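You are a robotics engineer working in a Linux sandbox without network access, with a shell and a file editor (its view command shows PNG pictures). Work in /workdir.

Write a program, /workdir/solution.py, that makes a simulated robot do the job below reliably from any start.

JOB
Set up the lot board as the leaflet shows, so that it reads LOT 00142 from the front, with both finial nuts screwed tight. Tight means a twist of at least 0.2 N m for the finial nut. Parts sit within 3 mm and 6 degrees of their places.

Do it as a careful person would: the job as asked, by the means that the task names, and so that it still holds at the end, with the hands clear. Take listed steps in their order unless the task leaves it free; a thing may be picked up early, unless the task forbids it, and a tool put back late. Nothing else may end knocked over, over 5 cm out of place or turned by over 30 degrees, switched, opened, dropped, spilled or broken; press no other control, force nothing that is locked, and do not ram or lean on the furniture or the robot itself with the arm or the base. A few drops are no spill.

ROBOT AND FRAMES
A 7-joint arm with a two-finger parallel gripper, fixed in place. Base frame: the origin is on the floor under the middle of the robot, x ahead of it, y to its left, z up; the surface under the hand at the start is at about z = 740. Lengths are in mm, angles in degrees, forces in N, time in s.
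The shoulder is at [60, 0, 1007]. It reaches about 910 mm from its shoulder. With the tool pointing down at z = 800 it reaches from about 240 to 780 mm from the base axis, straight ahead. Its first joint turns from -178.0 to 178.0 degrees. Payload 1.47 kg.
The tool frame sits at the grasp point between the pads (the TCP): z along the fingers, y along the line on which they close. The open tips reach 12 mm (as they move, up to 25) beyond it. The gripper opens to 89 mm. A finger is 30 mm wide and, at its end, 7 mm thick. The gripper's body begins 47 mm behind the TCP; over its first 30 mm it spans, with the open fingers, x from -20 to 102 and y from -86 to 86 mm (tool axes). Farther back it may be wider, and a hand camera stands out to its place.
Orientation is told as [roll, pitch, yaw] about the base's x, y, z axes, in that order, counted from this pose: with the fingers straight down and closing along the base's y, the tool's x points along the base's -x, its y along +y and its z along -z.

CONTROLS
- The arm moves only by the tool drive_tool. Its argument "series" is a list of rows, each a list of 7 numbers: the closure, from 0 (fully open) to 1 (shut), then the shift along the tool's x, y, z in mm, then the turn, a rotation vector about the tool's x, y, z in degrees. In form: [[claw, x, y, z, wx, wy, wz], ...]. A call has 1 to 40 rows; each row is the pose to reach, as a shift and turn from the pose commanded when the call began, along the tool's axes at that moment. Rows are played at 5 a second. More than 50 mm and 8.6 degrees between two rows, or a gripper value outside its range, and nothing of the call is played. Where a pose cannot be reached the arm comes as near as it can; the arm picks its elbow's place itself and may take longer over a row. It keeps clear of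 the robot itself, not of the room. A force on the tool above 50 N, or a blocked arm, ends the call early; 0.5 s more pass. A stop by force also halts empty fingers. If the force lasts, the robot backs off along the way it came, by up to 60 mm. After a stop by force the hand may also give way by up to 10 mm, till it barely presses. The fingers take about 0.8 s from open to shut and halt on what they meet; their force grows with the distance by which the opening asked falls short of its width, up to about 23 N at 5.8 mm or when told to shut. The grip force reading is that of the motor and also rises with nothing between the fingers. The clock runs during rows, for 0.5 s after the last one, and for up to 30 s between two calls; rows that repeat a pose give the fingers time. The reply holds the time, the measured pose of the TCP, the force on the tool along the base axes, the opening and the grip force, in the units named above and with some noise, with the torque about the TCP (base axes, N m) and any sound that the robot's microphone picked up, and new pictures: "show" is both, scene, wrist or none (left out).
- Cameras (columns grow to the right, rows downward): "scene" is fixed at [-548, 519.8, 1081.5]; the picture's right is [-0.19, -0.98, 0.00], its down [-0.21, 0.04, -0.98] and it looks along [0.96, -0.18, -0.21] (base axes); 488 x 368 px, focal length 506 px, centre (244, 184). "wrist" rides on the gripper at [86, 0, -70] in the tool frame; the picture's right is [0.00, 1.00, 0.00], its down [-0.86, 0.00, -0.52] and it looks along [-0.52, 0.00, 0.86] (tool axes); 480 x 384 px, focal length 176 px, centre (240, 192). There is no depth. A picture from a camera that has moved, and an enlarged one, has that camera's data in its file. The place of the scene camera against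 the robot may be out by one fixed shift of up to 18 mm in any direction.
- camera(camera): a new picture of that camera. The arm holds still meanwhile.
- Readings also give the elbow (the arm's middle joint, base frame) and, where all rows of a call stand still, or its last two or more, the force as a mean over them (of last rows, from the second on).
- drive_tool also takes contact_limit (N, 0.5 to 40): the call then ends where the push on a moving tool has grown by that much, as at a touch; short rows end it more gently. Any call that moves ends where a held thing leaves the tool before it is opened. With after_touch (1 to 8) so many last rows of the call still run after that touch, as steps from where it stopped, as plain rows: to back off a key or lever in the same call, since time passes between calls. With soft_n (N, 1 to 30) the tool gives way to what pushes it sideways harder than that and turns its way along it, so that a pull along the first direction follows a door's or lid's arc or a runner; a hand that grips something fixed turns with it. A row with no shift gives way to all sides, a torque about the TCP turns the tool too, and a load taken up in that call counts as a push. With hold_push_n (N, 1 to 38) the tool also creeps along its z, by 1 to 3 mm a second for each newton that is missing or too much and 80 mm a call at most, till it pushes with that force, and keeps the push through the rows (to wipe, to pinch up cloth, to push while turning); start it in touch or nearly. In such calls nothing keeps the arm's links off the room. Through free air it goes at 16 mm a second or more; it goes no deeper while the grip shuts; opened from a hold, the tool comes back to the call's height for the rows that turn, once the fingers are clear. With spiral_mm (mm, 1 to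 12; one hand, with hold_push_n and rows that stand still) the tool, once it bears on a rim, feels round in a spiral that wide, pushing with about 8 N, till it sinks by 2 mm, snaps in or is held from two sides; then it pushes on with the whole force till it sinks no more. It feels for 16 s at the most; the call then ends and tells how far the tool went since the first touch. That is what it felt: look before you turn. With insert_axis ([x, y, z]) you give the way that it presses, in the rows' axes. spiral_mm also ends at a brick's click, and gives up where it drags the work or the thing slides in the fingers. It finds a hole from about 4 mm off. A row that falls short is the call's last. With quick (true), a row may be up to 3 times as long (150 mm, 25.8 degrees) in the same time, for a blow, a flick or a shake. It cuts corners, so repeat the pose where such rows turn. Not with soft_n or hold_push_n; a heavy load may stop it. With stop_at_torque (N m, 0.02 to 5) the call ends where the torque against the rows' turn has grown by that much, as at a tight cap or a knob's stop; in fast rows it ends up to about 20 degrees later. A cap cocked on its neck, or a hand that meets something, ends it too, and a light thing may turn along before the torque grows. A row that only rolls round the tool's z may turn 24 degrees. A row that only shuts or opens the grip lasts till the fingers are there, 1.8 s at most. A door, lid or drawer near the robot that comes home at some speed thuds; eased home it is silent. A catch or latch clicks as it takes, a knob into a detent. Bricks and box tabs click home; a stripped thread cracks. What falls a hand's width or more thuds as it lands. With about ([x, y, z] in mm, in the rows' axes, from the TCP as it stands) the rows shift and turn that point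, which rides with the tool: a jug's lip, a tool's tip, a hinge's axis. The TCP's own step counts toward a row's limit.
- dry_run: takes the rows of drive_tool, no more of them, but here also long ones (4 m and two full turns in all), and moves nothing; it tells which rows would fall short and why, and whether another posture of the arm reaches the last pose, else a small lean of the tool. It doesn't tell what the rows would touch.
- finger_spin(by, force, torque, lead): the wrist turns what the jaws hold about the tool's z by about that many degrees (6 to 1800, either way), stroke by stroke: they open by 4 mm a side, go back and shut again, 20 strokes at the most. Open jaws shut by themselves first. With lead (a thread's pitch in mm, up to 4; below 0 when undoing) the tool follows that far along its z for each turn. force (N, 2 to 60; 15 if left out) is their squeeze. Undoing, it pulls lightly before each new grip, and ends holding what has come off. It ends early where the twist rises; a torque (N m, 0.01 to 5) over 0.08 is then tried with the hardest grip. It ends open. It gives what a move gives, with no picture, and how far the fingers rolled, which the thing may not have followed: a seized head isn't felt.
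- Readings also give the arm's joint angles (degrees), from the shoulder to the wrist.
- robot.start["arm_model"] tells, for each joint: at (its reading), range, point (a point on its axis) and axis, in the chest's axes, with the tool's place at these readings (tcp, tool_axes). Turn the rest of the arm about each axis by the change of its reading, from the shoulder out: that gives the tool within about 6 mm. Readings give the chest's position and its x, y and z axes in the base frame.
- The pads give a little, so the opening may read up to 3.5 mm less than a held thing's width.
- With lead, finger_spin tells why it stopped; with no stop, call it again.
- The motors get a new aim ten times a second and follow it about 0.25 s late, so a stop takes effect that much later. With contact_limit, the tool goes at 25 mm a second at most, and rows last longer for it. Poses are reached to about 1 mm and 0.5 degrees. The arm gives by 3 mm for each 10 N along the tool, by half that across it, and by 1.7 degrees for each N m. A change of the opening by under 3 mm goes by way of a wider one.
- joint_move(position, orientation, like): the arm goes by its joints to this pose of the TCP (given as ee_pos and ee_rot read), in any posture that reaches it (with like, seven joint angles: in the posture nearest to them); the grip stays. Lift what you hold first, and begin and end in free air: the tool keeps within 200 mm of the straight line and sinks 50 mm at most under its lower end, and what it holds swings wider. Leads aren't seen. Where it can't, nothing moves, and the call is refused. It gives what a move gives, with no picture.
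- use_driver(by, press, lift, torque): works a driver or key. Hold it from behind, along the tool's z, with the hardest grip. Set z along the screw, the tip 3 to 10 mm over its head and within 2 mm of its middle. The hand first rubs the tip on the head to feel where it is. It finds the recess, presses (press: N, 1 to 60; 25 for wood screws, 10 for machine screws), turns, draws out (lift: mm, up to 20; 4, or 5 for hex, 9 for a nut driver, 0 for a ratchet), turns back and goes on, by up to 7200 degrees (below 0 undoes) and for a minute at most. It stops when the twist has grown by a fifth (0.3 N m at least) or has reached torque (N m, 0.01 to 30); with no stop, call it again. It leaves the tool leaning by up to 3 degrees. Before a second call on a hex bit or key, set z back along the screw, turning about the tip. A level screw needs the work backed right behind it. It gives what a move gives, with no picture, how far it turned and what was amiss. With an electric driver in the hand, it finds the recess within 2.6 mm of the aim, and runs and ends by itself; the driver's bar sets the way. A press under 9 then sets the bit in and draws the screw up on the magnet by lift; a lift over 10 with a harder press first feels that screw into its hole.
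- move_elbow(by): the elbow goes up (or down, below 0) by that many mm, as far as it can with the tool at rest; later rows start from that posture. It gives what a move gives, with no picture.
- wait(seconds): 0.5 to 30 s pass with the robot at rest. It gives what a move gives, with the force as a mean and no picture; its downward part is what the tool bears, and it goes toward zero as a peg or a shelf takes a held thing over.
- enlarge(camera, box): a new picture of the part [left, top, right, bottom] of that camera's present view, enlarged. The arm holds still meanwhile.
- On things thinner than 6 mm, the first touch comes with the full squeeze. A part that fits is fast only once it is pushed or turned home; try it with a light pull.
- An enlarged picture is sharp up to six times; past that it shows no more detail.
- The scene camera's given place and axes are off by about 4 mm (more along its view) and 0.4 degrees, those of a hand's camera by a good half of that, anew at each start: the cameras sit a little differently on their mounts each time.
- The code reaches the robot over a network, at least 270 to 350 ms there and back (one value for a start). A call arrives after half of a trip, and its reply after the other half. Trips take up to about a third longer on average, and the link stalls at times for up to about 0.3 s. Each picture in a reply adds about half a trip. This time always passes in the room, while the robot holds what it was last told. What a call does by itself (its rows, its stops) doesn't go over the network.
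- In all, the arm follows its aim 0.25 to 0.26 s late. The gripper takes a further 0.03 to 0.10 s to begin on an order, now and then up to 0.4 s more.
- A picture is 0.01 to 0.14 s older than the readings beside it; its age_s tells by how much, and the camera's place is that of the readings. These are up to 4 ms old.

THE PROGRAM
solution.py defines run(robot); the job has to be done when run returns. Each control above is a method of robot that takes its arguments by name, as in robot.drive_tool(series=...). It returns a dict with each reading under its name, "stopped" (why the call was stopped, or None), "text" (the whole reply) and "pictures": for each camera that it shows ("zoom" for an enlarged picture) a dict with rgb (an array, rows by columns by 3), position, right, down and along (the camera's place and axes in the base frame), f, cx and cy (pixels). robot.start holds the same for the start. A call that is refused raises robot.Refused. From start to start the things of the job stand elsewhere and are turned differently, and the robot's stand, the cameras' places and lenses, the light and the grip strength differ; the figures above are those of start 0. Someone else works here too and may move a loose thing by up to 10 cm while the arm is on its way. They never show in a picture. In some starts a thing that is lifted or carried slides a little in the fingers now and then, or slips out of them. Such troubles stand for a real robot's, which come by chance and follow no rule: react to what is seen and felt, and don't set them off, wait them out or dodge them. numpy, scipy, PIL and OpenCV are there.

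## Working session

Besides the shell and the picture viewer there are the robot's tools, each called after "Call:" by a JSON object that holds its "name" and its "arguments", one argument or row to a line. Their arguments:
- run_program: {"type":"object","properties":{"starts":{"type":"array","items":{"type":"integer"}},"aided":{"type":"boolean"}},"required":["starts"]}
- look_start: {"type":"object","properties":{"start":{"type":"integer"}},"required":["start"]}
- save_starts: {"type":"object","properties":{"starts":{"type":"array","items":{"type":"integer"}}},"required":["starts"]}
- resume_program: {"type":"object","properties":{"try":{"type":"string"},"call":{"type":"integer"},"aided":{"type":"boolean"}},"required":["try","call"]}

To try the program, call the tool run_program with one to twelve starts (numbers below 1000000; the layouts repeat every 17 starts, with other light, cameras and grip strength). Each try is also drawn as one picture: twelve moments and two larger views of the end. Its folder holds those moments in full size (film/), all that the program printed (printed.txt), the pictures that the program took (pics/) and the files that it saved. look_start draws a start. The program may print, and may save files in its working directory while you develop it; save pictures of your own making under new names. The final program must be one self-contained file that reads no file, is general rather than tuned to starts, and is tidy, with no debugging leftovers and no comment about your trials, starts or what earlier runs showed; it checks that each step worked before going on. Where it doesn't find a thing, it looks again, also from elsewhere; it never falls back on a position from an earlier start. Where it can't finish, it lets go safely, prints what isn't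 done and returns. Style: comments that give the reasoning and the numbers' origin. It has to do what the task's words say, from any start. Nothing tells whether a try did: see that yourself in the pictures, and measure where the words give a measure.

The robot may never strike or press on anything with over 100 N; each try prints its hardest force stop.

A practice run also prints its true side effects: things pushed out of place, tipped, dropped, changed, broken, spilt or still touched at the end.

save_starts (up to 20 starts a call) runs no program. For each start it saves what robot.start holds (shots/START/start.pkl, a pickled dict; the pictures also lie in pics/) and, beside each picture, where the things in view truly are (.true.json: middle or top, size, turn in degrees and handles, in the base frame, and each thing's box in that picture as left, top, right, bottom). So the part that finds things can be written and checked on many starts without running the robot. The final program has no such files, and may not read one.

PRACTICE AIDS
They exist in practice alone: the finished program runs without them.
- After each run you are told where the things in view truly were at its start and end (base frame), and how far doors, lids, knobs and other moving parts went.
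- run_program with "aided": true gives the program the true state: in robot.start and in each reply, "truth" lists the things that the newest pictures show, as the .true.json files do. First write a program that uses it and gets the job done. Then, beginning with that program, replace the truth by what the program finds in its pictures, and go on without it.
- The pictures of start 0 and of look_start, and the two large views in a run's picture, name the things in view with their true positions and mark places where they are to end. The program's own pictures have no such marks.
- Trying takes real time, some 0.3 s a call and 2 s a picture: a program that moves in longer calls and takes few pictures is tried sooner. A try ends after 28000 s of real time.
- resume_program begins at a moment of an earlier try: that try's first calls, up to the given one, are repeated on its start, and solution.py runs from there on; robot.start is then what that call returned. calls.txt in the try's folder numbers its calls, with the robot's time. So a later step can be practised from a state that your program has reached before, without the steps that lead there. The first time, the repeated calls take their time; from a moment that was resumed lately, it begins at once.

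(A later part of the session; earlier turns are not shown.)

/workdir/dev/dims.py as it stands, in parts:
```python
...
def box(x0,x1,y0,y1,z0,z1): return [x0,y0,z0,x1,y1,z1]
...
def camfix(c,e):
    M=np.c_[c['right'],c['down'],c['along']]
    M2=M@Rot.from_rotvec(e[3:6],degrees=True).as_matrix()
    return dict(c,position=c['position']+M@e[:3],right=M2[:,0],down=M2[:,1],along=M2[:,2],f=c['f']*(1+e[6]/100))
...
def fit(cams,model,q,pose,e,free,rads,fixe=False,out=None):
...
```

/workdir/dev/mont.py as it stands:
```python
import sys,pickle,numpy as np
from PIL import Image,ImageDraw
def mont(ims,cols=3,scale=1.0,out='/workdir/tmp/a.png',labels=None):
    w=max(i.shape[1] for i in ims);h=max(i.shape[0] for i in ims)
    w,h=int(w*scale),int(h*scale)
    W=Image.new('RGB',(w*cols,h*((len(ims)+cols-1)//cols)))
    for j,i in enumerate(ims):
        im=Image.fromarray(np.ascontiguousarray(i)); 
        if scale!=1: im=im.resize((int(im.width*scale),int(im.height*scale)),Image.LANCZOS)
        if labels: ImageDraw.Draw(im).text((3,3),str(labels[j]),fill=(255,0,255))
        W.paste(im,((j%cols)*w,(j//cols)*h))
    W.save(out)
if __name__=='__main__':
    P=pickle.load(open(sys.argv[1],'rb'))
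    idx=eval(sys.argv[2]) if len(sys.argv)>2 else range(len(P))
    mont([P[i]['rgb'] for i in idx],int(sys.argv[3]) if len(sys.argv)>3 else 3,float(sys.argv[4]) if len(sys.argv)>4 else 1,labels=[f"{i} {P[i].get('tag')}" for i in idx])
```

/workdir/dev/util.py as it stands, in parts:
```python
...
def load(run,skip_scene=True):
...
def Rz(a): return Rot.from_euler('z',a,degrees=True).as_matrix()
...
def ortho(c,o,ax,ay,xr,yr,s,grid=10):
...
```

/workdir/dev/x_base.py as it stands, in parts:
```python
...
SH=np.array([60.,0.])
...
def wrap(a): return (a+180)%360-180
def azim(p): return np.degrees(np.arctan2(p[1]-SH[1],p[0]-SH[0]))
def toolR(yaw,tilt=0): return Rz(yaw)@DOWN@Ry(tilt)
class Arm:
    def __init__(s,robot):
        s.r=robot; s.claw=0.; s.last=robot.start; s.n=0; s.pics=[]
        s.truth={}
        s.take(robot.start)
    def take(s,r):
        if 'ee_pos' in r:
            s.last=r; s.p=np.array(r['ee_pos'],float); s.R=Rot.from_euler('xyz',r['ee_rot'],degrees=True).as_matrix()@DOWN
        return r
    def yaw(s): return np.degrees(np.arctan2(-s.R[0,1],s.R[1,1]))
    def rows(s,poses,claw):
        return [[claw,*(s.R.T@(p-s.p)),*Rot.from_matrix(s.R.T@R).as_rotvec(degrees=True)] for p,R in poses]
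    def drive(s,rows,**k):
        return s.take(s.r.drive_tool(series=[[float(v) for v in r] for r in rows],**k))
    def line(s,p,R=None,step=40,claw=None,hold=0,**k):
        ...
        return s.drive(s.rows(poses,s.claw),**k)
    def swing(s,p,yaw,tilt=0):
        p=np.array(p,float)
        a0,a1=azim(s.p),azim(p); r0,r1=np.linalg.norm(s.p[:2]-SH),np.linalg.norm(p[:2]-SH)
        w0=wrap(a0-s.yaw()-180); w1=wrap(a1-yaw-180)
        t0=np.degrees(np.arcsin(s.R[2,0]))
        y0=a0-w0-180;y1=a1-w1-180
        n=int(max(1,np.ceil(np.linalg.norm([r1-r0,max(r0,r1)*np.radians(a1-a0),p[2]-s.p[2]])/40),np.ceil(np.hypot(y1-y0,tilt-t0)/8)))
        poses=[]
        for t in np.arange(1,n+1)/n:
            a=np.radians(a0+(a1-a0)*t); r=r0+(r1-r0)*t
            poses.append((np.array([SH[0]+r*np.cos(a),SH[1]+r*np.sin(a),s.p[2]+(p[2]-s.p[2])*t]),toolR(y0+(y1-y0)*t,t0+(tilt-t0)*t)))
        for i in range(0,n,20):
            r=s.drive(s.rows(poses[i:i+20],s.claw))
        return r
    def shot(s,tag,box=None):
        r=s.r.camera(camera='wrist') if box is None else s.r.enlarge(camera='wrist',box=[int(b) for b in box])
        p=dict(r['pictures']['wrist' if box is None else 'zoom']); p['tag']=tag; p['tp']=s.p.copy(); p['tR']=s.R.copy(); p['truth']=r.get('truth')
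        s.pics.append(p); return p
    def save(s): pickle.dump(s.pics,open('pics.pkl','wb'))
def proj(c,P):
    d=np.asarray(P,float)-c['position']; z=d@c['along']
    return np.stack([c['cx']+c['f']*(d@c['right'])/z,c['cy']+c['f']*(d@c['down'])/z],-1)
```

View /workdir/tmp/a.png

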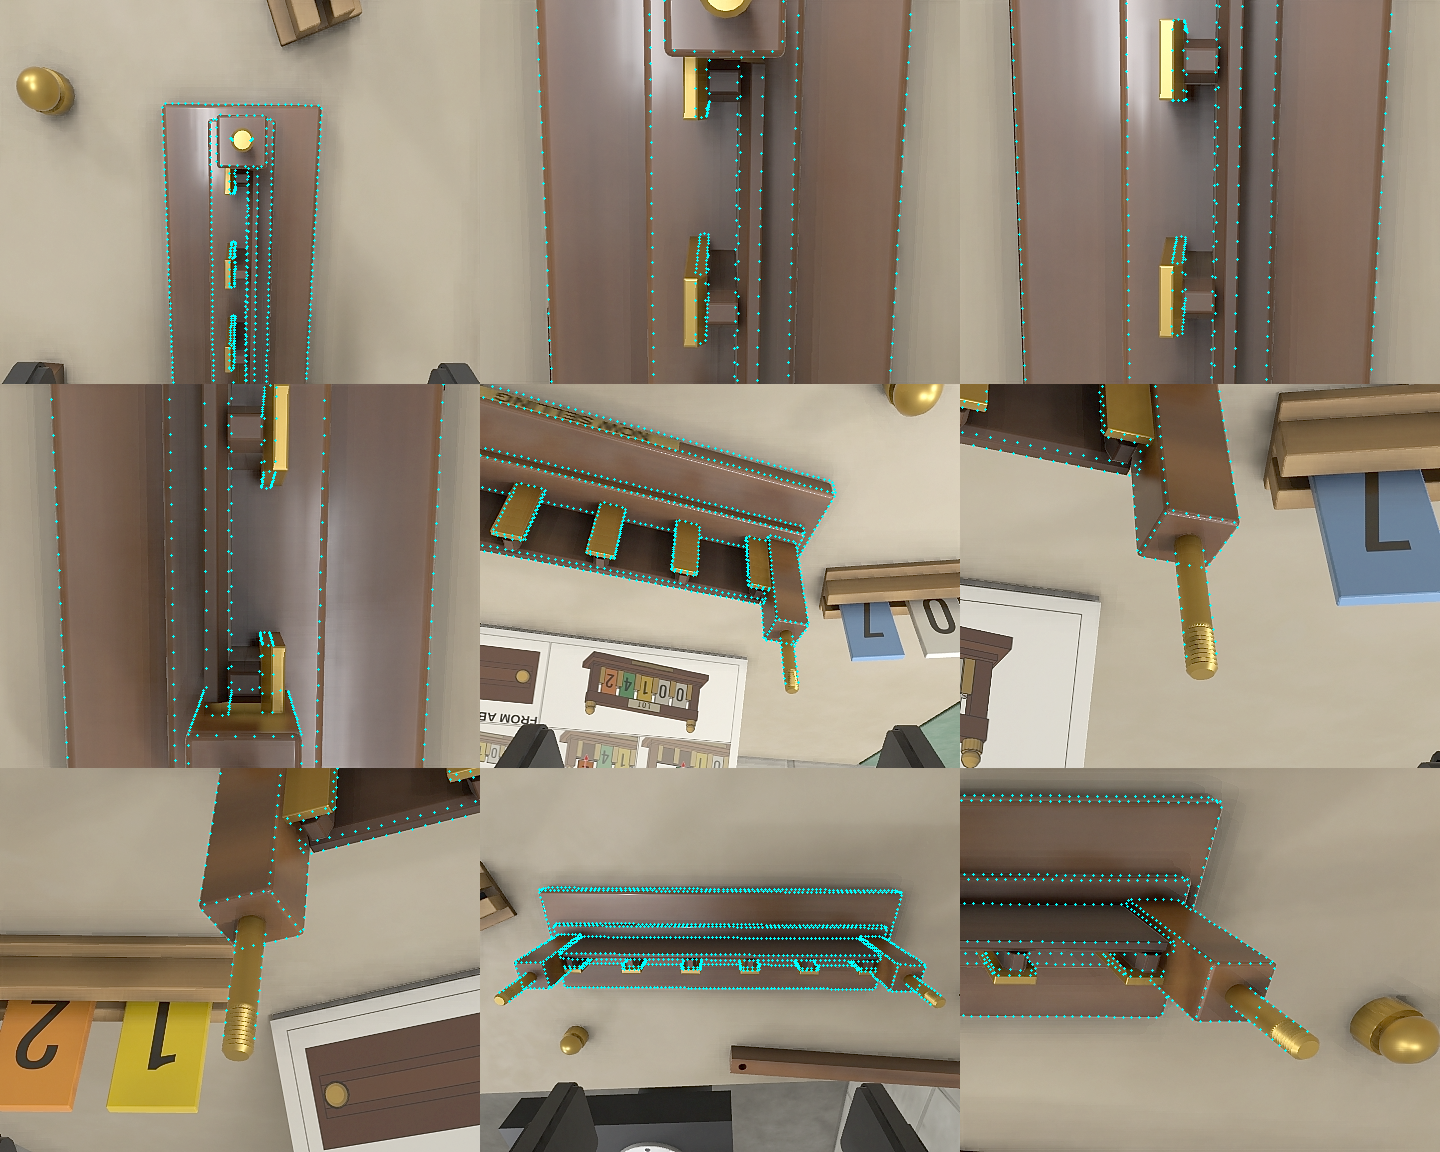

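```bash
cd /workdir/dev; cat > d2.py <<'EOF'
from dims import *
P=load('005')
e=np.array([-0.3,0.42,4.41,-0.06,0.18,-0.18,0])
P=[camfix(c,e) for c in P]
R=Rz(-93.22);o=np.array([426.36,-125.77,740.])
ims=[]
for z in (70,73):
  for i in (6,15):
    ims.append(ortho(P[i],o+[0,0,z],R[:,0],R[:,1],(-38,-12) if i==6 else (12,38),(-14,14),13,2))
ims.append(ortho(P[6],o+[0,0,73],R[:,0],R[:,1],(12,38),(-14,14),13,2))
ims.append(ortho(P[15],o+[0,0,73],R[:,0],R[:,1],(-38,-12),(-14,14),13,2))
ims.append(ortho(P[24],o,R[:,0],R[:,2],(129,155),(117,145),13,2))
ims.append(ortho(P[21],o,R[:,0],R[:,2],(-155,-129),(117,145),13,2))
mont(ims,4)
def holder(q):
    return np.array([box(-116,116,-25,25,0,q['h1']),box(-q['L'],q['L'],q['y0'],q['y1'],q['h1'],24),box(-q['L'],q['L'],-q['y1'],-q['y0'],q['h1'],24)]+[box((i-1.5)*q['p']-20,(i-1.5)*q['p']+20,-3,3,6,q['top']) for i in range(4)],float),[]
po,_,q,im2=fit([c for c in P[39:] if c['f']>300],holder,dict(h1=6,L=116,y0=3.5,y1=15,p=56,top=78),[513.5,-474,740,-114],np.zeros(7),['h1','L','y0','y1','p','top'],[3,2,1.5,1,1],True)
def header(q): return np.array([box(-156,156,-11,11,0,q['h'])],float),[]
ph,_,q,im3=fit([c for c in P[29:34] if c['f']>300],header,dict(h=28),[264,-286,740,-98],np.zeros(7),['h'],[3,2,1.5,1,1],True)
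R=Rz(ph[3])
a=ortho(P[33],ph[:3]+[0,0,28],R[:,0],R[:,1],(128,160),(-14,14),13,2)
b=ortho(P[31],ph[:3]+R[:,1]*11,-R[:,0],R[:,2],(-60,60),(-10,40),4,10)
mont([im2[0],im2[-1],im2[-2],a,b,P[35]['rgb']],3,out='/workdir/tmp/b.png')
EOF
python3 d2.py
```

```text
3 2399 0.212
2 2518 0.189
1.5 2504 0.176
1 2488 0.174
1 2488 0.167
[ 512.75 -473.78  740.   -114.  ] [-0.   -0.   -0.    0.   -0.05  0.   -0.  ] {'h1': 7.99, 'L': 116.28, 'y0': 3.51, 'y1': 15.95, 'p': 55.81, 'top': 79.63}
3 497 0.125
2 501 0.092
1.5 501 0.088
1 495 0.081
1 495 0.081
[ 263.33 -286.49  740.    -97.68] [-0.   -0.   -0.    0.25 -0.   -0.   -0.  ] {'h': 27.8}
```

View /workdir/tmp/a.png

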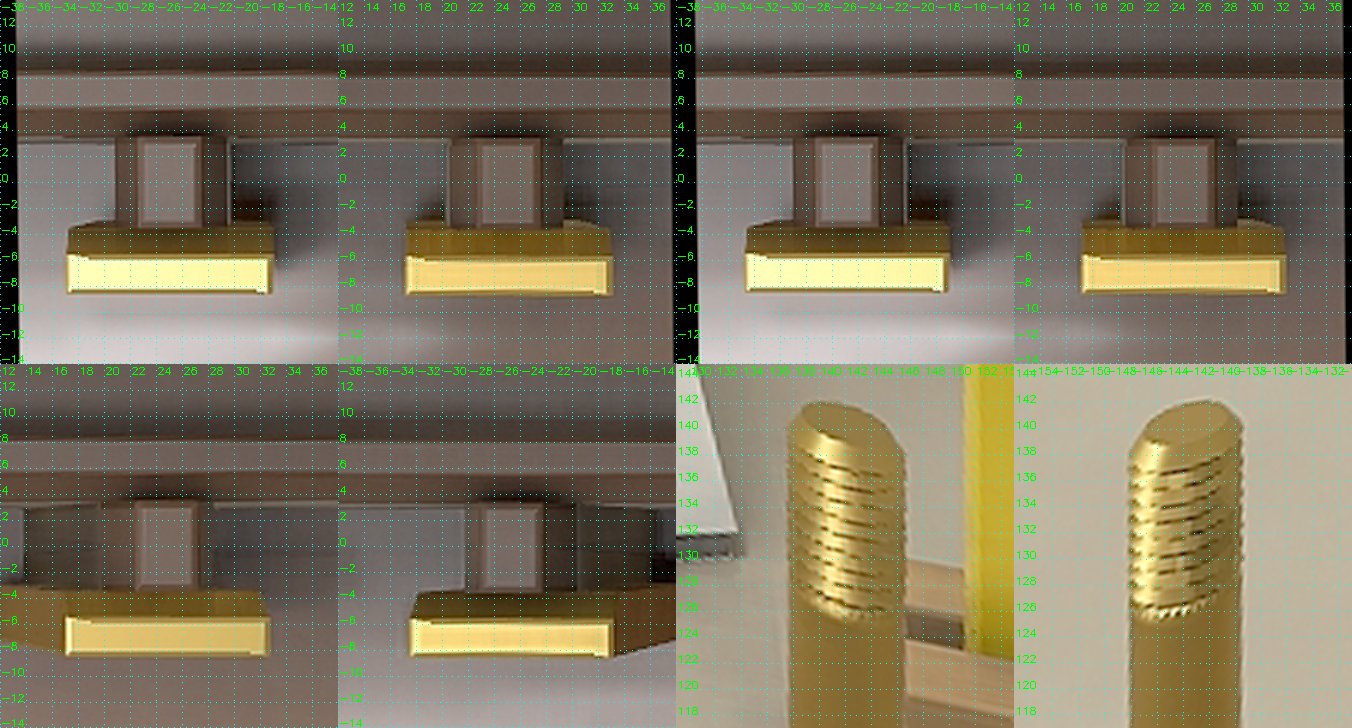

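View /workdir/tmp/b.png

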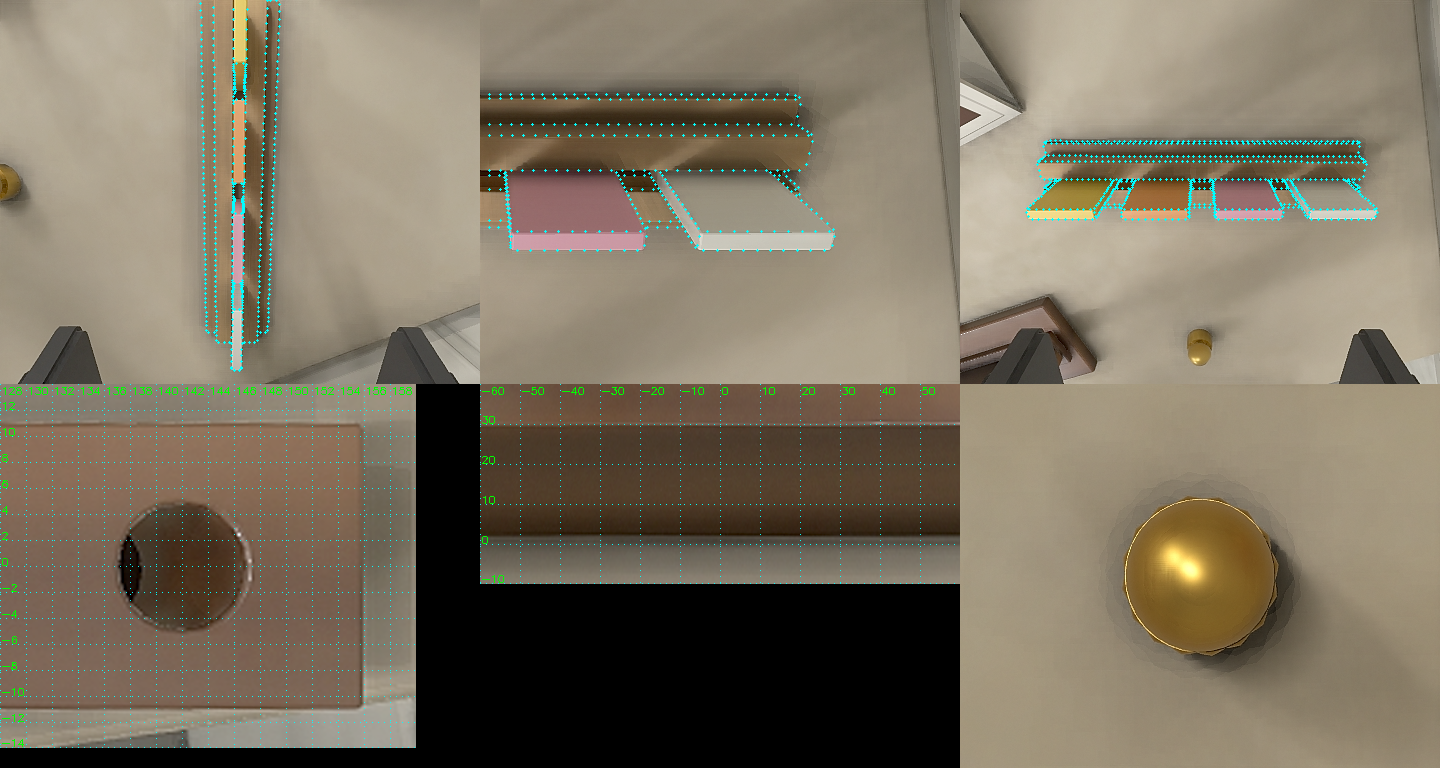

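```bash
cd /workdir
python3 - <<'EOF'
s=open('/workdir/dev/x_base.py').read()
a=s.index("    def swing"); b=s.index("    def shot")
s=s[:a]+'''    def swing(s,p,yaw,tilt=0):
        p=np.array(p,float)
        for _ in range(6):
            a0,a1=azim(s.p),azim(p); r0,r1=np.linalg.norm(s.p[:2]-SH),np.linalg.norm(p[:2]-SH)
            w0=wrap(a0-s.yaw()-180); w1=wrap(a1-yaw-180)
            t0=np.degrees(np.arcsin(s.R[2,0]))*TS
            y0=a0-w0-180;y1=a1-w1-180
            n=int(max(1,np.ceil(np.linalg.norm([r1-r0,max(r0,r1)*np.radians(a1-a0),p[2]-s.p[2]])/40),np.ceil(np.hypot(y1-y0,tilt-t0)/7)))
            poses=[]
            for t in np.arange(1,n+1)/n:
                a=np.radians(a0+(a1-a0)*t); r=r0+(r1-r0)*t
                poses.append((np.array([SH[0]+r*np.cos(a),SH[1]+r*np.sin(a),s.p[2]+(p[2]-s.p[2])*t]),toolR(y0+(y1-y0)*t,t0+(tilt-t0)*t)))
            r=s.drive(s.rows(poses[:24],s.claw))
            if n<=24: break
        return r
    def settle(s,p,R,n=3):
        for i in range(n):
            r=s.line(p,R,hold=1)
            print('  settle',(s.p-p).round(2),Rot.from_matrix(s.R@R.T).as_rotvec(degrees=True).round(2))
        return r
    def say(s,tag):
        r=s.last; print(tag,r['ee_pos'],r['ee_rot'],'F',r['wrist_force'],'T',r['ft_torque'],'w',r['gripper_width'],r['finger_force'],r['stopped'],[l for l in r['text'].split('\\n') if not l.startswith(('time','ee_','wrist_f','ft_','gripper_w','finger_f','joint','elbow','chest'))])
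'''+s[b:]
s=s.replace("class Arm:","TS=np.sign(toolR(0,10)[2,0])\nclass Arm:")
open('/workdir/dev/x_base.py','w').write(s)
EOF
python3 -c "exec(open('dev/x_base.py').read());print(TS)"
cat dev/x_base.py > solution.py; cat >> solution.py <<'EOF'
def run(robot):
    A=Arm(robot)
    A.line([A.p[0],A.p[1],1120])
    p=np.array([400,-50,1120.]); az=azim(p)
    A.take(robot.joint_move(position=list(p),orientation=[0,0,wrap(az-180)],like=[az,0,0,100,0,80,0]))
    def fr(x,y,yaw): return lambda a,b,c:np.array([x,y,740.])+Rz(yaw)@np.array([a,b,c])
    fy=-93.22;L=fr(426.36,-125.77,fy)
    ty=-114;T=fr(512.75,-473.78,ty)
    # fingertip reach against the table
    A.swing([420,-520,1000],120)
    A.line([420,-520,800],toolR(120))
    for claw in (0,0.7,0.85,1):
        A.line([420,-520,775],toolR(120),claw=claw,hold=5); A.say('pre')
        A.shot('fing')
        A.line([420,-520,745],step=2,contact_limit=4); A.say('touch %s'%claw)
        A.take(robot.wait(seconds=0.6)); A.say('w')
    A.line([420,-520,950],claw=0.7)
    def truth():
        r=robot.camera(camera='scene'); print([(t['name'],t['centre'],t['yaw'],t['tilt']) for t in r['truth'] if 'leaf' not in t['name']])
    # yellow tile
    g=T(-84,0,78-18+24)
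    A.swing(g+[0,0,100],ty+180); A.settle(g+[0,0,40],toolR(ty+180))
    A.shot('pre'); A.shot('prez',[160,90,320,218])
    A.settle(g,toolR(ty+180),2)
    A.shot('around',[180,120,300,216])
    A.line(g,claw=1,hold=4); A.say('grip')
    A.line(g+[0,0,40],step=10); A.say('lift')
    A.shot('held');A.shot('heldz',[180,120,300,216]);A.shot('heldz',[200,150,280,214])
    A.line(g+[0,0,160])
    s=L(0,0,72+72-18+24+6)
    A.swing([s[0],s[1],980],fy+180); A.settle(s,toolR(fy+180))
    A.shot('over');A.shot('overz',[180,100,300,196])
    A.line(s-[0,0,62],step=4,contact_limit=6); A.say('insert')
    A.take(robot.wait(seconds=0.6)); A.say('w')
    A.shot('in',[160,90,320,218])
    A.line(A.p,claw=0.8,hold=3); A.say('open')
    A.line(A.p+[0,0,80]); truth()
    A.shot('after')
EOF
```

```text
1.0
```

Call:
{"name": "run_program", "arguments": {
  "starts": [6],
  "aided": true
}}

```text
start 6: the program ran to its end; ended at 74 s after 49 calls; force stops 0; side effects: none; picture: runs/006_start6/film.png
truly, at the start (base frame, mm): lot board frame middle [427.0, -126.0, 809.0], turned -93.0 degrees; number zero tile middle [459.0, 162.0, 782.0], turned -72.0 degrees; number zero tile middle [479.0, -551.0, 782.0], turned -114.0 degrees; number one tile middle [548.0, -397.0, 782.0], turned -114.0 degrees; number four tile middle [442.0, 216.0, 782.0], turned -72.0 degrees; number two tile middle [525.0, -448.0, 782.0], turned -114.0 degrees; header bar middle [264.0, -286.0, 754.0], turned -98.0 degrees; finial nut middle [321.0, 51.0, 757.0], turned 93.0 degrees; finial nut middle [357.0, -402.0, 757.0], turned 60.0 degrees; leaflet middle [703.0, -167.0, 873.0], turned -90.0 degrees; number nine tile middle [502.0, -500.0, 782.0], turned -114.0 degrees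; tile holder middle [514.0, -474.0, 752.0], turned -114.0 degrees; number seven tile middle [476.0, 109.0, 782.0], turned -72.0 degrees
truly, at the end (base frame, mm): lot board frame middle [427.0, -126.0, 809.0], turned -93.0 degrees; number zero tile middle [459.0, 162.0, 782.0], turned -72.0 degrees; number zero tile middle [479.0, -551.0, 782.0], turned -114.0 degrees; number one tile middle [427.0, -125.0, 800.0], turned -93.0 degrees; number four tile middle [442.0, 216.0, 782.0], turned -72.0 degrees; number two tile middle [525.0, -448.0, 782.0], turned -114.0 degrees; header bar middle [264.0, -286.0, 754.0], turned -98.0 degrees; finial nut middle [321.0, 51.0, 757.0], turned 93.0 degrees; finial nut middle [357.0, -402.0, 757.0], turned 60.0 degrees; number seven tile middle [476.0, 109.0, 782.0], turned -72.0 degrees; leaflet middle [703.0, -167.0, 873.0], turned -90.0 degrees; tile holder middle [459.0, 162.0, 752.0], turned -72.0 degrees; tile holder middle [513.0, -474.0, 752.0], turned -114.0 degrees; number nine tile middle [502.0, -500.0, 782.0], turned -114.0 degrees
0.2, 0.0, 119.7] F [-0.5, 0.8, 0.1] T [0.01, 0.01, 0.01] w 0.0 20.5 stopped in row 8: the force on the tool changed by as much as was asked; the commanded pose now lies on the row's line, as far along as the tool got ["stopped in row 8: the force on the tool changed by as much as was asked; the commanded pose now lies on the row's line, as far along as the tool got"]
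w [420.2, -519.7, 764.4] [0.2, 0.0, 119.7] F [-0.1, -0.2, -0.9] T [0.0, 0.0, 0.04] w 0.0 20.3 None ['mean force: [-0.03, 0.04, 0.14]']
  settle [0.68 1.44 0.3 ] [0.13 0.05 0.2 ]
  settle [ 0.08 -0.16  0.5 ] [0.13 0.05 0.2 ]
  settle [-0.22  0.04 -0.5 ] [-0.36 -0.06  0.2 ]
  settle [-0.12  0.74  0.2 ] [ 0.13  0.05 -0.3 ]
  settle [ 0.18 -0.16  0.3 ] [0.13 0.05 0.2 ]
grip [547.1, -397.1, 823.5] [0.1, -0.1, 66.2] F [0.3, -0.1, 0.0] T [0.02, -0.01, 0.03] w 6.1 26.4 None ['mean force: [-0.04, -0.23, 0.05]']
lift [547.1, -396.3, 863.9] [0.1, -0.1, 66.2] F [-0.3, 0.1, 0.4] T [-0.03, 0.02, 0.01] w 6.1 27.3 None []
  settle [-0.36 -0.53  0.5 ] [-0.09  0.11  0.32]
  settle [ 0.64  0.17 -0.1 ] [ 0.18 -0.31 -0.18]
  settle [-0.26 -0.13 -0.1 ] [-0.09  0.11 -0.18]
insert [427.3, -125.4, 841.4] [0.1, 0.0, 86.6] F [-1.0, 0.1, 1.3] T [0.0, -0.01, 0.0] w 6.1 27.4 stopped in row 16: the force on the tool changed by as much as was asked; the commanded pose now lies on the row's line, as far along as the tool got ["stopped in row 16: the force on the tool changed by as much as was asked; the commanded pose now lies on the row's line, as far along as the tool got"]
w [427.3, -125.4, 841.4] [0.1, 0.0, 86.6] F [0.3, -0.6, -0.3] T [-0.01, 0.03, -0.01] w 6.1 27.0 None ['mean force: [-0.1, -0.05, 0.22]']
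open [427.3, -125.4, 841.4] [0.1, 0.0, 87.1] F [0.1, 1.5, 0.4] T [-0.02, 0.0, 0.0] w 18.1 0.3 None ['mean force: [-0.04, 0.15, -0.05]']
[('lot board frame', [427.0, -126.0, 809.0], -93.0, 0), ('number zero tile', [459.0, 162.0, 782.0], -72.0, 0), ('number zero tile', [479.0, -551.0, 782.0], -114.0, 0), ('number one tile', [427.0, -125.0, 800.0], -93.0, 0), ('number four tile', [442.0, 216.0, 782.0], -72.0, 0), ('number two tile', [525.0, -448.0, 782.0], -114.0, 0), ('header bar', [264.0, -286.0, 754.0], -98.0, 0), ('finial nut', [321.0, 51.0, 757.0], 93.0, 0), ('finial nut', [357.0, -402.0, 757.0], 60.0, 0), ('number seven tile', [476.0, 109.0, 782.0], -72.0, 0), ('tile holder', [459.0, 162.0, 752.0], -72.0, 0), ('tile holder', [513.0, -474.0, 752.0], -114.0, 0), ('number nine tile', [502.0, -500.0, 782.0], -114.0, 0)]
```

```bash
cd /workdir; head -12 runs/006_start6/printed.txt | cut -c1-130; cd dev; python3 -c "
from util import *
P=load('006')
print(len(P))
idx=[4,6,7,8,9,10,12,13,14]
mont([P[i]['rgb'] for i in idx],labels=idx,scale=.9)
"
```

```text
pre [420.6, -520.1, 776.0] [0.2, -0.1, 120.2] F [-0.3, -0.2, -0.5] T [0.01, -0.02, 0.0] w 88.9 0.1 None ['mean force: [-0.03, -0.1
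touch 0 [420.8, -519.9, 758.1] [0.1, -0.1, 120.3] F [0.2, -0.1, 0.9] T [0.0, -0.05, 0.04] w 88.9 0.1 stopped in row 11: the force 
w [420.3, -520.2, 758.1] [0.2, -0.1, 120.2] F [-0.3, 0.0, -0.8] T [0.03, 0.0, 0.03] w 88.9 0.1 None ['mean force: [-0.21, 0.15, 0.
pre [420.0, -520.1, 774.9] [-0.3, 0.2, 120.2] F [0.0, 0.5, -0.1] T [-0.03, -0.02, 0.01] w 26.4 0.0 None ['mean force: [0.01, 0.02,
touch 0.7 [420.1, -519.8, 765.2] [-0.3, 0.1, 120.2] F [0.0, 0.4, 0.8] T [-0.01, 0.04, -0.02] w 26.4 0.0 stopped in row 7: the forc
w [420.1, -520.0, 765.2] [-0.3, 0.2, 120.2] F [0.5, 0.4, 1.4] T [-0.02, -0.04, 0.03] w 26.4 0.0 None ['mean force: [-0.03, 0.16, 0
pre [420.4, -519.1, 774.9] [0.2, 0.1, 120.2] F [-0.1, 0.3, 0.2] T [-0.03, 0.06, 0.01] w 13.2 0.0 None ['mean force: [0.19, 0.2, 0.
touch 0.85 [420.1, -519.9, 765.1] [0.2, 0.0, 120.2] F [0.6, 0.1, 1.5] T [0.01, -0.02, 0.04] w 13.2 0.1 stopped in row 8: the force
w [420.2, -520.0, 765.2] [0.2, 0.1, 120.2] F [0.2, -0.2, 0.6] T [-0.01, -0.04, 0.0] w 13.2 0.1 None ['mean force: [0.25, -0.01, 0.
pre [419.2, -520.3, 774.6] [0.2, 0.1, 119.7] F [0.1, -0.2, 0.3] T [-0.04, 0.02, -0.02] w 0.0 20.4 None ['mean force: [-0.23, -0.26
touch 1 [420.2, -519.6, 764.4] [0.2, 0.0, 119.7] F [-0.5, 0.8, 0.1] T [0.01, 0.01, 0.01] w 0.0 20.5 stopped in row 8: the force on
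w [420.2, -519.7, 764.4] [0.2, 0.0, 119.7] F [-0.1, -0.2, -0.9] T [0.0, 0.0, 0.04] w 0.0 20.3 None ['mean force: [-0.03, 0.04, 0.1
15
```

View /workdir/tmp/a.png

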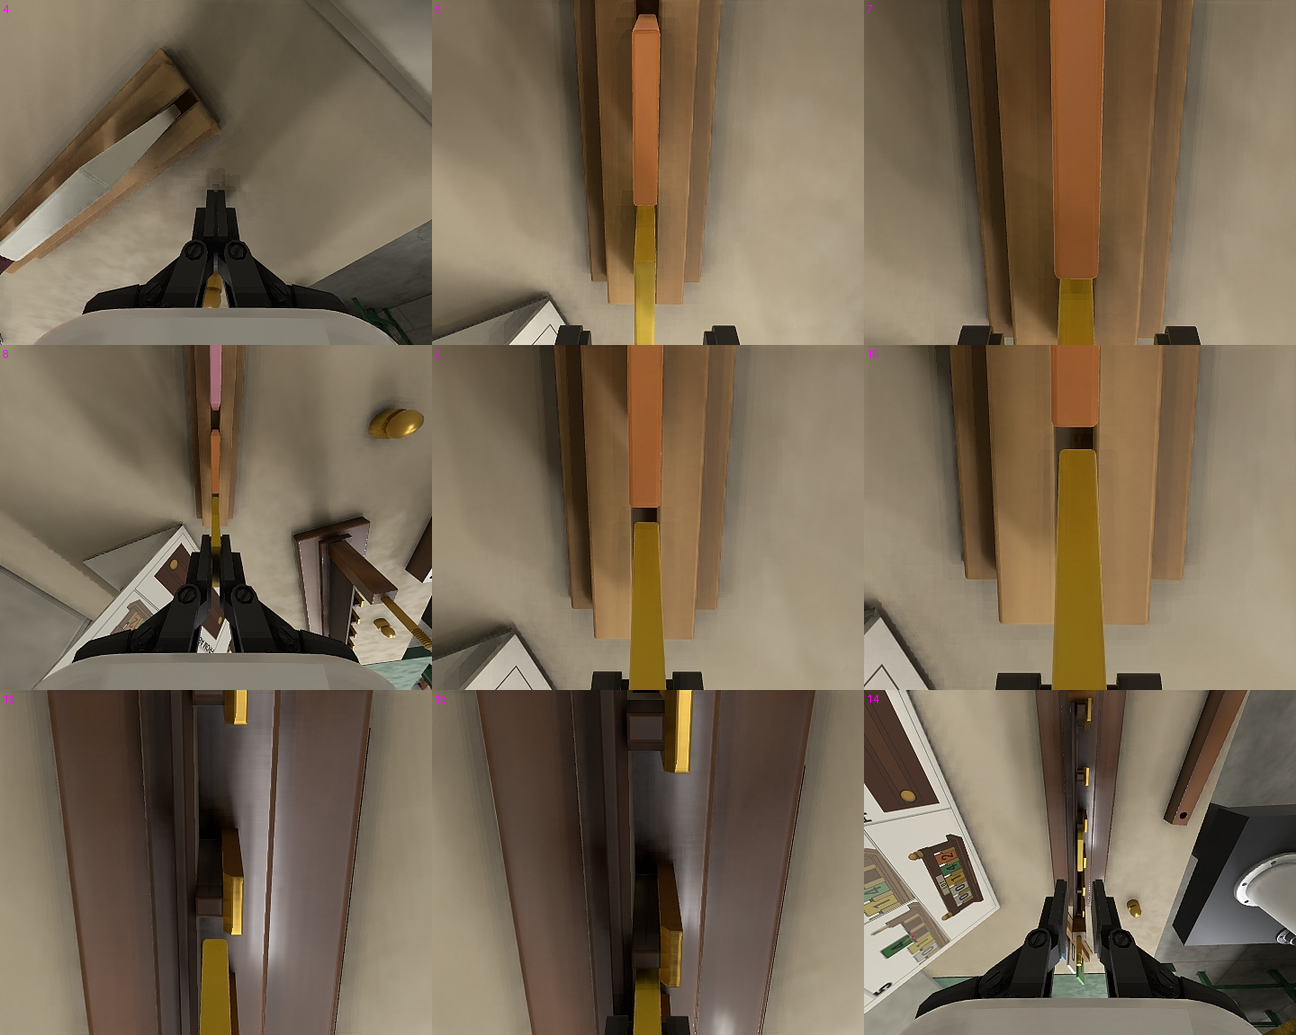

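```bash
cd /workdir
sed -i "s/r\['stopped'\],\[l for l/[l[:200] for l/" dev/x_base.py
cat dev/x_base.py > solution.py; cat >> solution.py <<'EOF'
def run(robot):
    A=Arm(robot)
    A.line([A.p[0],A.p[1],1120])
    p=np.array([400,-50,1120.]); az=azim(p)
    A.take(robot.joint_move(position=list(p),orientation=[0,0,wrap(az-180)],like=[az,0,0,100,0,80,0]))
    def fr(x,y,yaw): return lambda a,b,c:np.array([x,y,740.])+Rz(yaw)@np.array([a,b,c])
    fy=-93.22;L=fr(426.36,-125.77,fy)
    hy=-97.68;H=fr(263.33,-286.49,hy)
    def truth():
        r=robot.camera(camera='scene'); print([(t['name'],t['centre'],t['yaw'],t['tilt']) for t in r['truth'] if 'leaf' not in t['name'] and 'tile' not in t['name']])
    t=30
    R=toolR(hy+180,t)
    g=H(0,0,18)-R[:,2]*15
    A.line(A.p,claw=.55)
    A.swing(g+[0,0,200],hy+180,t); A.line(g+[0,0,40],R); A.settle(g,R,2)
    A.shot('around')
    A.line(g,claw=1,hold=4); A.say('grip')
    A.line(g+[0,0,40],step=10,hold=4); A.say('lift')
    A.shot('held');A.shot('heldz',[200,0,280,64])
    A.line(g+[0,0,200])
    R=toolR(fy+180,t)
    s=L(0,0,139+5+18)-R[:,2]*15
    A.swing([s[0],s[1],980],fy+180,t); A.settle(s,R)
    A.shot('over');A.shot('overz',[200,0,280,64])
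    A.line(s-[0,0,55],step=4,contact_limit=8); A.say('insert'); print(s)
    A.line(A.p,claw=0.6,hold=3); A.say('open')
    A.line(A.p+[0,0,80]); truth()
    for n,sx in (((356.5,-402),1),):
        g=np.array([*n,740+3+24.5]); y=azim(g)+180
        A.swing([g[0],g[1],980],y); A.line(g+[0,0,50],claw=.45); A.settle(g,toolR(y),2)
        A.shot('around',[180,140,300,236])
        A.line(g,claw=1,hold=4); A.say('grip')
        A.line(g+[0,0,40],step=10,hold=4); A.say('lift')
        A.shot('held',[180,140,300,236])
        A.line(g+[0,0,200])
        s=L(142*sx,0,139+5+3+24.5); y=azim(s)+180
        A.swing([s[0],s[1],980],y); A.settle(s,toolR(y))
        A.shot('over',[180,120,300,216])
        A.line(s-[0,0,15],step=2,contact_limit=5); A.say('touch'); print(s)
        for k in range(4):
            r=A.take(robot.finger_spin(by=1800,force=15,torque=.3,lead=1.25)); A.say('spin'); print(r['time_s'],r['joint angles']); truth()
            A.shot('spun',[180,140,300,236])
            if r['stopped']: break
        A.line(A.p+[0,0,80],claw=.4); truth()
EOF
```

```text
(no output)
```

Call:
{"name": "run_program", "arguments": {
  "starts": [6],
  "aided": true
}}

```text
start 6: the program ran to its end; ended at 256 s after 49 calls; force stops 0; side effects: none; picture: runs/007_start6/film.png
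truly, at the start (base frame, mm): lot board frame middle [427.0, -126.0, 809.0], turned -93.0 degrees; number zero tile middle [459.0, 162.0, 782.0], turned -72.0 degrees; number zero tile middle [479.0, -551.0, 782.0], turned -114.0 degrees; number one tile middle [548.0, -397.0, 782.0], turned -114.0 degrees; number four tile middle [442.0, 216.0, 782.0], turned -72.0 degrees; number two tile middle [525.0, -448.0, 782.0], turned -114.0 degrees; header bar middle [264.0, -286.0, 754.0], turned -98.0 degrees; finial nut middle [321.0, 51.0, 757.0], turned 93.0 degrees; finial nut middle [357.0, -402.0, 757.0], turned 60.0 degrees; leaflet middle [703.0, -167.0, 873.0], turned -90.0 degrees; number nine tile middle [502.0, -500.0, 782.0], turned -114.0 degrees; tile holder middle [514.0, -474.0, 752.0], turned -114.0 degrees; number seven tile middle [476.0, 109.0, 782.0], turned -72.0 degrees
truly, at the end (base frame, mm): lot board frame middle [427.0, -126.0, 809.0], turned -93.0 degrees; number zero tile middle [459.0, 162.0, 782.0], turned -72.0 degrees; number zero tile middle [479.0, -551.0, 782.0], turned -114.0 degrees; number one tile middle [548.0, -397.0, 782.0], turned -114.0 degrees; number four tile middle [442.0, 216.0, 782.0], turned -72.0 degrees; number two tile middle [525.0, -448.0, 782.0], turned -114.0 degrees; header bar middle [426.0, -127.0, 852.0], turned -94.0 degrees; finial nut middle [321.0, 51.0, 757.0], turned 93.0 degrees; finial nut middle [419.0, -267.0, 883.0], turned 59.0 degrees; number nine tile middle [502.0, -500.0, 782.0], turned -114.0 degrees; tile holder middle [514.0, -474.0, 752.0], turned -114.0 degrees; leaflet middle [703.0, -167.0, 873.0], turned -90.0 degrees; number seven tile middle [476.0, 109.0, 782.0], turned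 -72.0 degrees
 [427.4, -118.8, 868.5] [0.0, 30.0, 86.5] F [-0.3, 0.6, -0.4] T [0.01, 0.01, 0.01] w 35.0 0.0 ['mean force: [0.04, 0.05, 0.05]']
[('lot board frame', [427.0, -126.0, 809.0], -93.0, 0), ('header bar', [427.0, -127.0, 852.0], -93.0, 0), ('finial nut', [321.0, 51.0, 757.0], 93.0, 0), ('finial nut', [357.0, -402.0, 757.0], 60.0, 0)]
  settle [-0.9  0.7  0.4] [-0.04  0.22  0.09]
  settle [-0.2 -0.8  0.8] [ 0.06 -0.08 -0.21]
grip [356.9, -401.8, 766.8] [-0.1, 0.0, 126.2] F [-0.3, -0.6, -0.8] T [0.0, -0.03, -0.04] w 25.6 28.3 ['mean force: [0.13, -0.02, 0.18]']
lift [357.0, -402.2, 807.7] [-0.1, 0.0, 126.2] F [0.4, 0.0, -0.3] T [-0.01, -0.02, -0.02] w 25.6 28.0 ['mean force: [0.12, 0.23, -0.96]']
  settle [0.22 0.85 0.9 ] [-0.34 -0.12 -0.06]
  settle [ 0.52 -0.45 -0.3 ] [ 0.14  0.02 -0.06]
  settle [-0.58 -0.75  0.8 ] [ 0.14  0.02 -0.06]
touch [419.1, -267.7, 900.1] [-0.1, 0.1, 143.2] F [-0.2, -0.3, -0.2] T [-0.05, -0.03, 0.05] w 25.6 28.1 ["stopped in row 8: the force on the tool changed by as much as was asked; the commanded pose now lies on the row's line, as far along as the tool got"]
[ 418.38385671 -267.54581295  911.5       ]
spin [418.5, -267.8, 896.7] [0.6, 0.0, -6.7] F [-0.9, 0.3, -0.3] T [-0.03, -0.04, 0.0] w 40.0 0.1 ['mean force: [-0.24, 0.06, 0.03]', 'fingers rolled: 1050.0', 'strokes: 7']
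120.9 [-21.7, 1.1, -15.3, 127.9, 1.1, 51.4, 149.0]
[('lot board frame', [427.0, -126.0, 809.0], -93.0, 0), ('header bar', [427.0, -127.0, 852.0], -93.0, 0), ('finial nut', [419.0, -268.0, 887.0], 106.0, 0)]
spin [418.8, -267.5, 893.2] [0.0, -0.5, -7.0] F [-0.6, -0.6, -1.1] T [0.0, 0.0, 0.02] w 39.5 0.1 ['mean force: [0.04, 0.14, -0.05]', 'fingers rolled: 900.0', 'strokes: 6']
181.6 [-18.2, 1.0, -18.6, 128.9, 0.7, 49.8, 149.7]
[('lot board frame', [427.0, -126.0, 809.0], -93.0, 0), ('header bar', [427.0, -127.0, 852.0], -93.0, 0), ('finial nut', [419.0, -268.0, 884.0], -79.0, 0)]
spin [418.5, -267.6, 893.0] [0.0, 0.1, -139.0] F [0.1, 0.2, 0.0] T [-0.01, 0.01, 0.01] w 39.2 0.1 ['mean force: [0.16, 0.01, 0.0]', 'fingers rolled: 383.0', 'strokes: 9', 'stopped: the twist at the wrist rose to the torque asked for']
253.2 [-19.5, 1.2, -17.3, 128.6, 0.6, 50.3, -78.2]
[('lot board frame', [427.0, -126.0, 809.0], -93.0, 0), ('header bar', [426.0, -127.0, 852.0], -94.0, 0), ('finial nut', [419.0, -267.0, 883.0], 59.0, 0)]
[('lot board frame', [427.0, -126.0, 809.0], -93.0, 0), ('header bar', [426.0, -127.0, 852.0], -94.0, 0), ('finial nut', [419.0, -267.0, 883.0], 59.0, 0)]
```

```bash
cd /workdir; head -14 runs/007_start6/printed.txt | cut -c1-200
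cd dev; python3 -c "
from util import *
P=load('007')
print(len(P))
idx=[1,2,3,4,5,6,7,8,11]
mont([P[i]['rgb'] for i in idx],labels=idx,scale=.9)
"
```

```text
  settle [ 0.17 -1.04 -0.49] [-0.05 -0.34 -0.02]
  settle [-0.63  0.16 -0.29] [ 0.26  0.4  -0.07]
grip [264.6, -278.4, 770.6] [0.4, 29.8, 82.4] F [0.0, 0.8, 0.7] T [-0.35, 0.08, -0.08] w 22.1 27.8 ['mean force: [-0.13, -0.11, 0.45]']
lift [264.4, -278.6, 811.6] [0.5, 29.8, 82.4] F [0.1, 0.1, -2.0] T [0.02, -0.03, 0.0] w 22.1 27.7 ['mean force: [-0.17, -0.12, -1.19]']
  settle [-0.38  0.78 -1.29] [-0.   -0.09  0.17]
  settle [ 0.52 -0.52  1.11] [-0.   -0.09  0.17]
  settle [-0.08  0.08 -0.89] [-0.01 -0.09 -0.33]
insert [427.3, -118.8, 868.5] [0.0, 30.0, 86.5] F [-0.2, 0.2, 1.0] T [0.31, 0.03, 0.19] w 22.1 27.8 ["stopped in row 14: the force on the tool changed by as much as was asked; the commanded pose now l
[ 426.78127517 -118.28184087  914.99038106]
open [427.4, -118.8, 868.5] [0.0, 30.0, 86.5] F [-0.3, 0.6, -0.4] T [0.01, 0.01, 0.01] w 35.0 0.0 ['mean force: [0.04, 0.05, 0.05]']
[('lot board frame', [427.0, -126.0, 809.0], -93.0, 0), ('header bar', [427.0, -127.0, 852.0], -93.0, 0), ('finial nut', [321.0, 51.0, 757.0], 93.0, 0), ('finial nut', [357.0, -402.0, 757.0], 60.0, 0)
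  settle [-0.9  0.7  0.4] [-0.04  0.22  0.09]
  settle [-0.2 -0.8  0.8] [ 0.06 -0.08 -0.21]
grip [356.9, -401.8, 766.8] [-0.1, 0.0, 126.2] F [-0.3, -0.6, -0.8] T [0.0, -0.03, -0.04] w 25.6 28.3 ['mean force: [0.13, -0.02, 0.18]']
12
```

View /workdir/tmp/a.png

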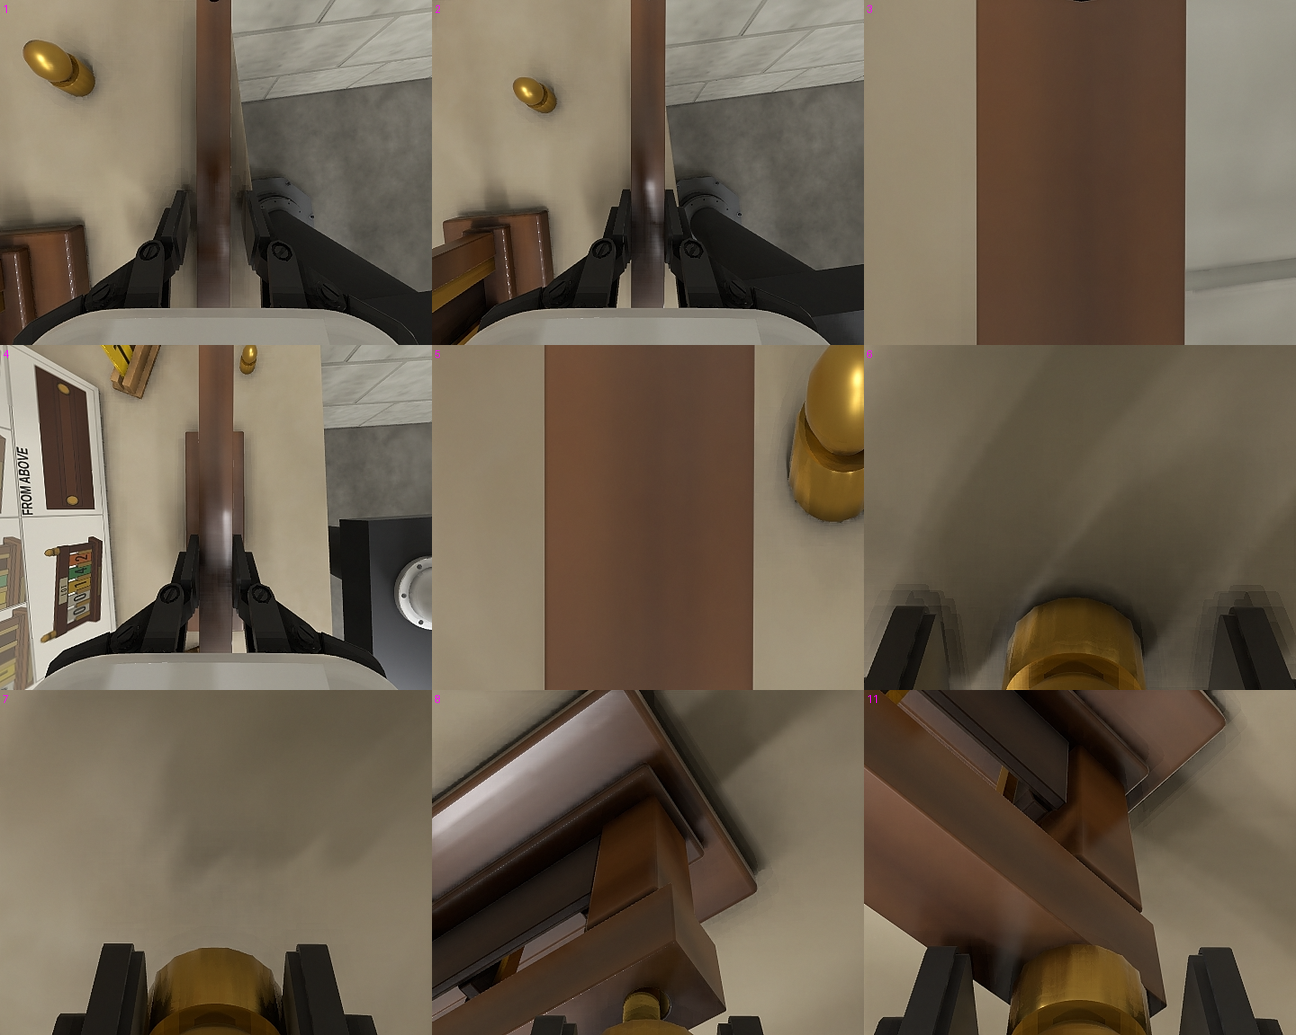

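```bash
cd /workdir
cat dev/x_base.py > solution.py; cat >> solution.py <<'EOF'
def run(robot):
    A=Arm(robot)
    A.line([A.p[0],A.p[1],1150])
    az0=azim(A.p)
    P=lambda a:np.array([60+310*np.cos(np.radians(a)),310*np.sin(np.radians(a)),1150])
    A.line(P(az0))
    r=A.take(robot.joint_move(position=list(P(az0)),orientation=[0,0,wrap(az0-180)],like=[az0,0,0,100,0,80,0]))
    s=-1 if az0>20 else 1
    for d in (0,30,60):
        a=az0+s*d
        r=A.swing(P(a),a+180,25); A.line(P(a),toolR(a+180,25),hold=1)
        A.shot('s',[100,0,380,224])
    print(r['joint angles'])
EOF
```

```text
(no output)
```

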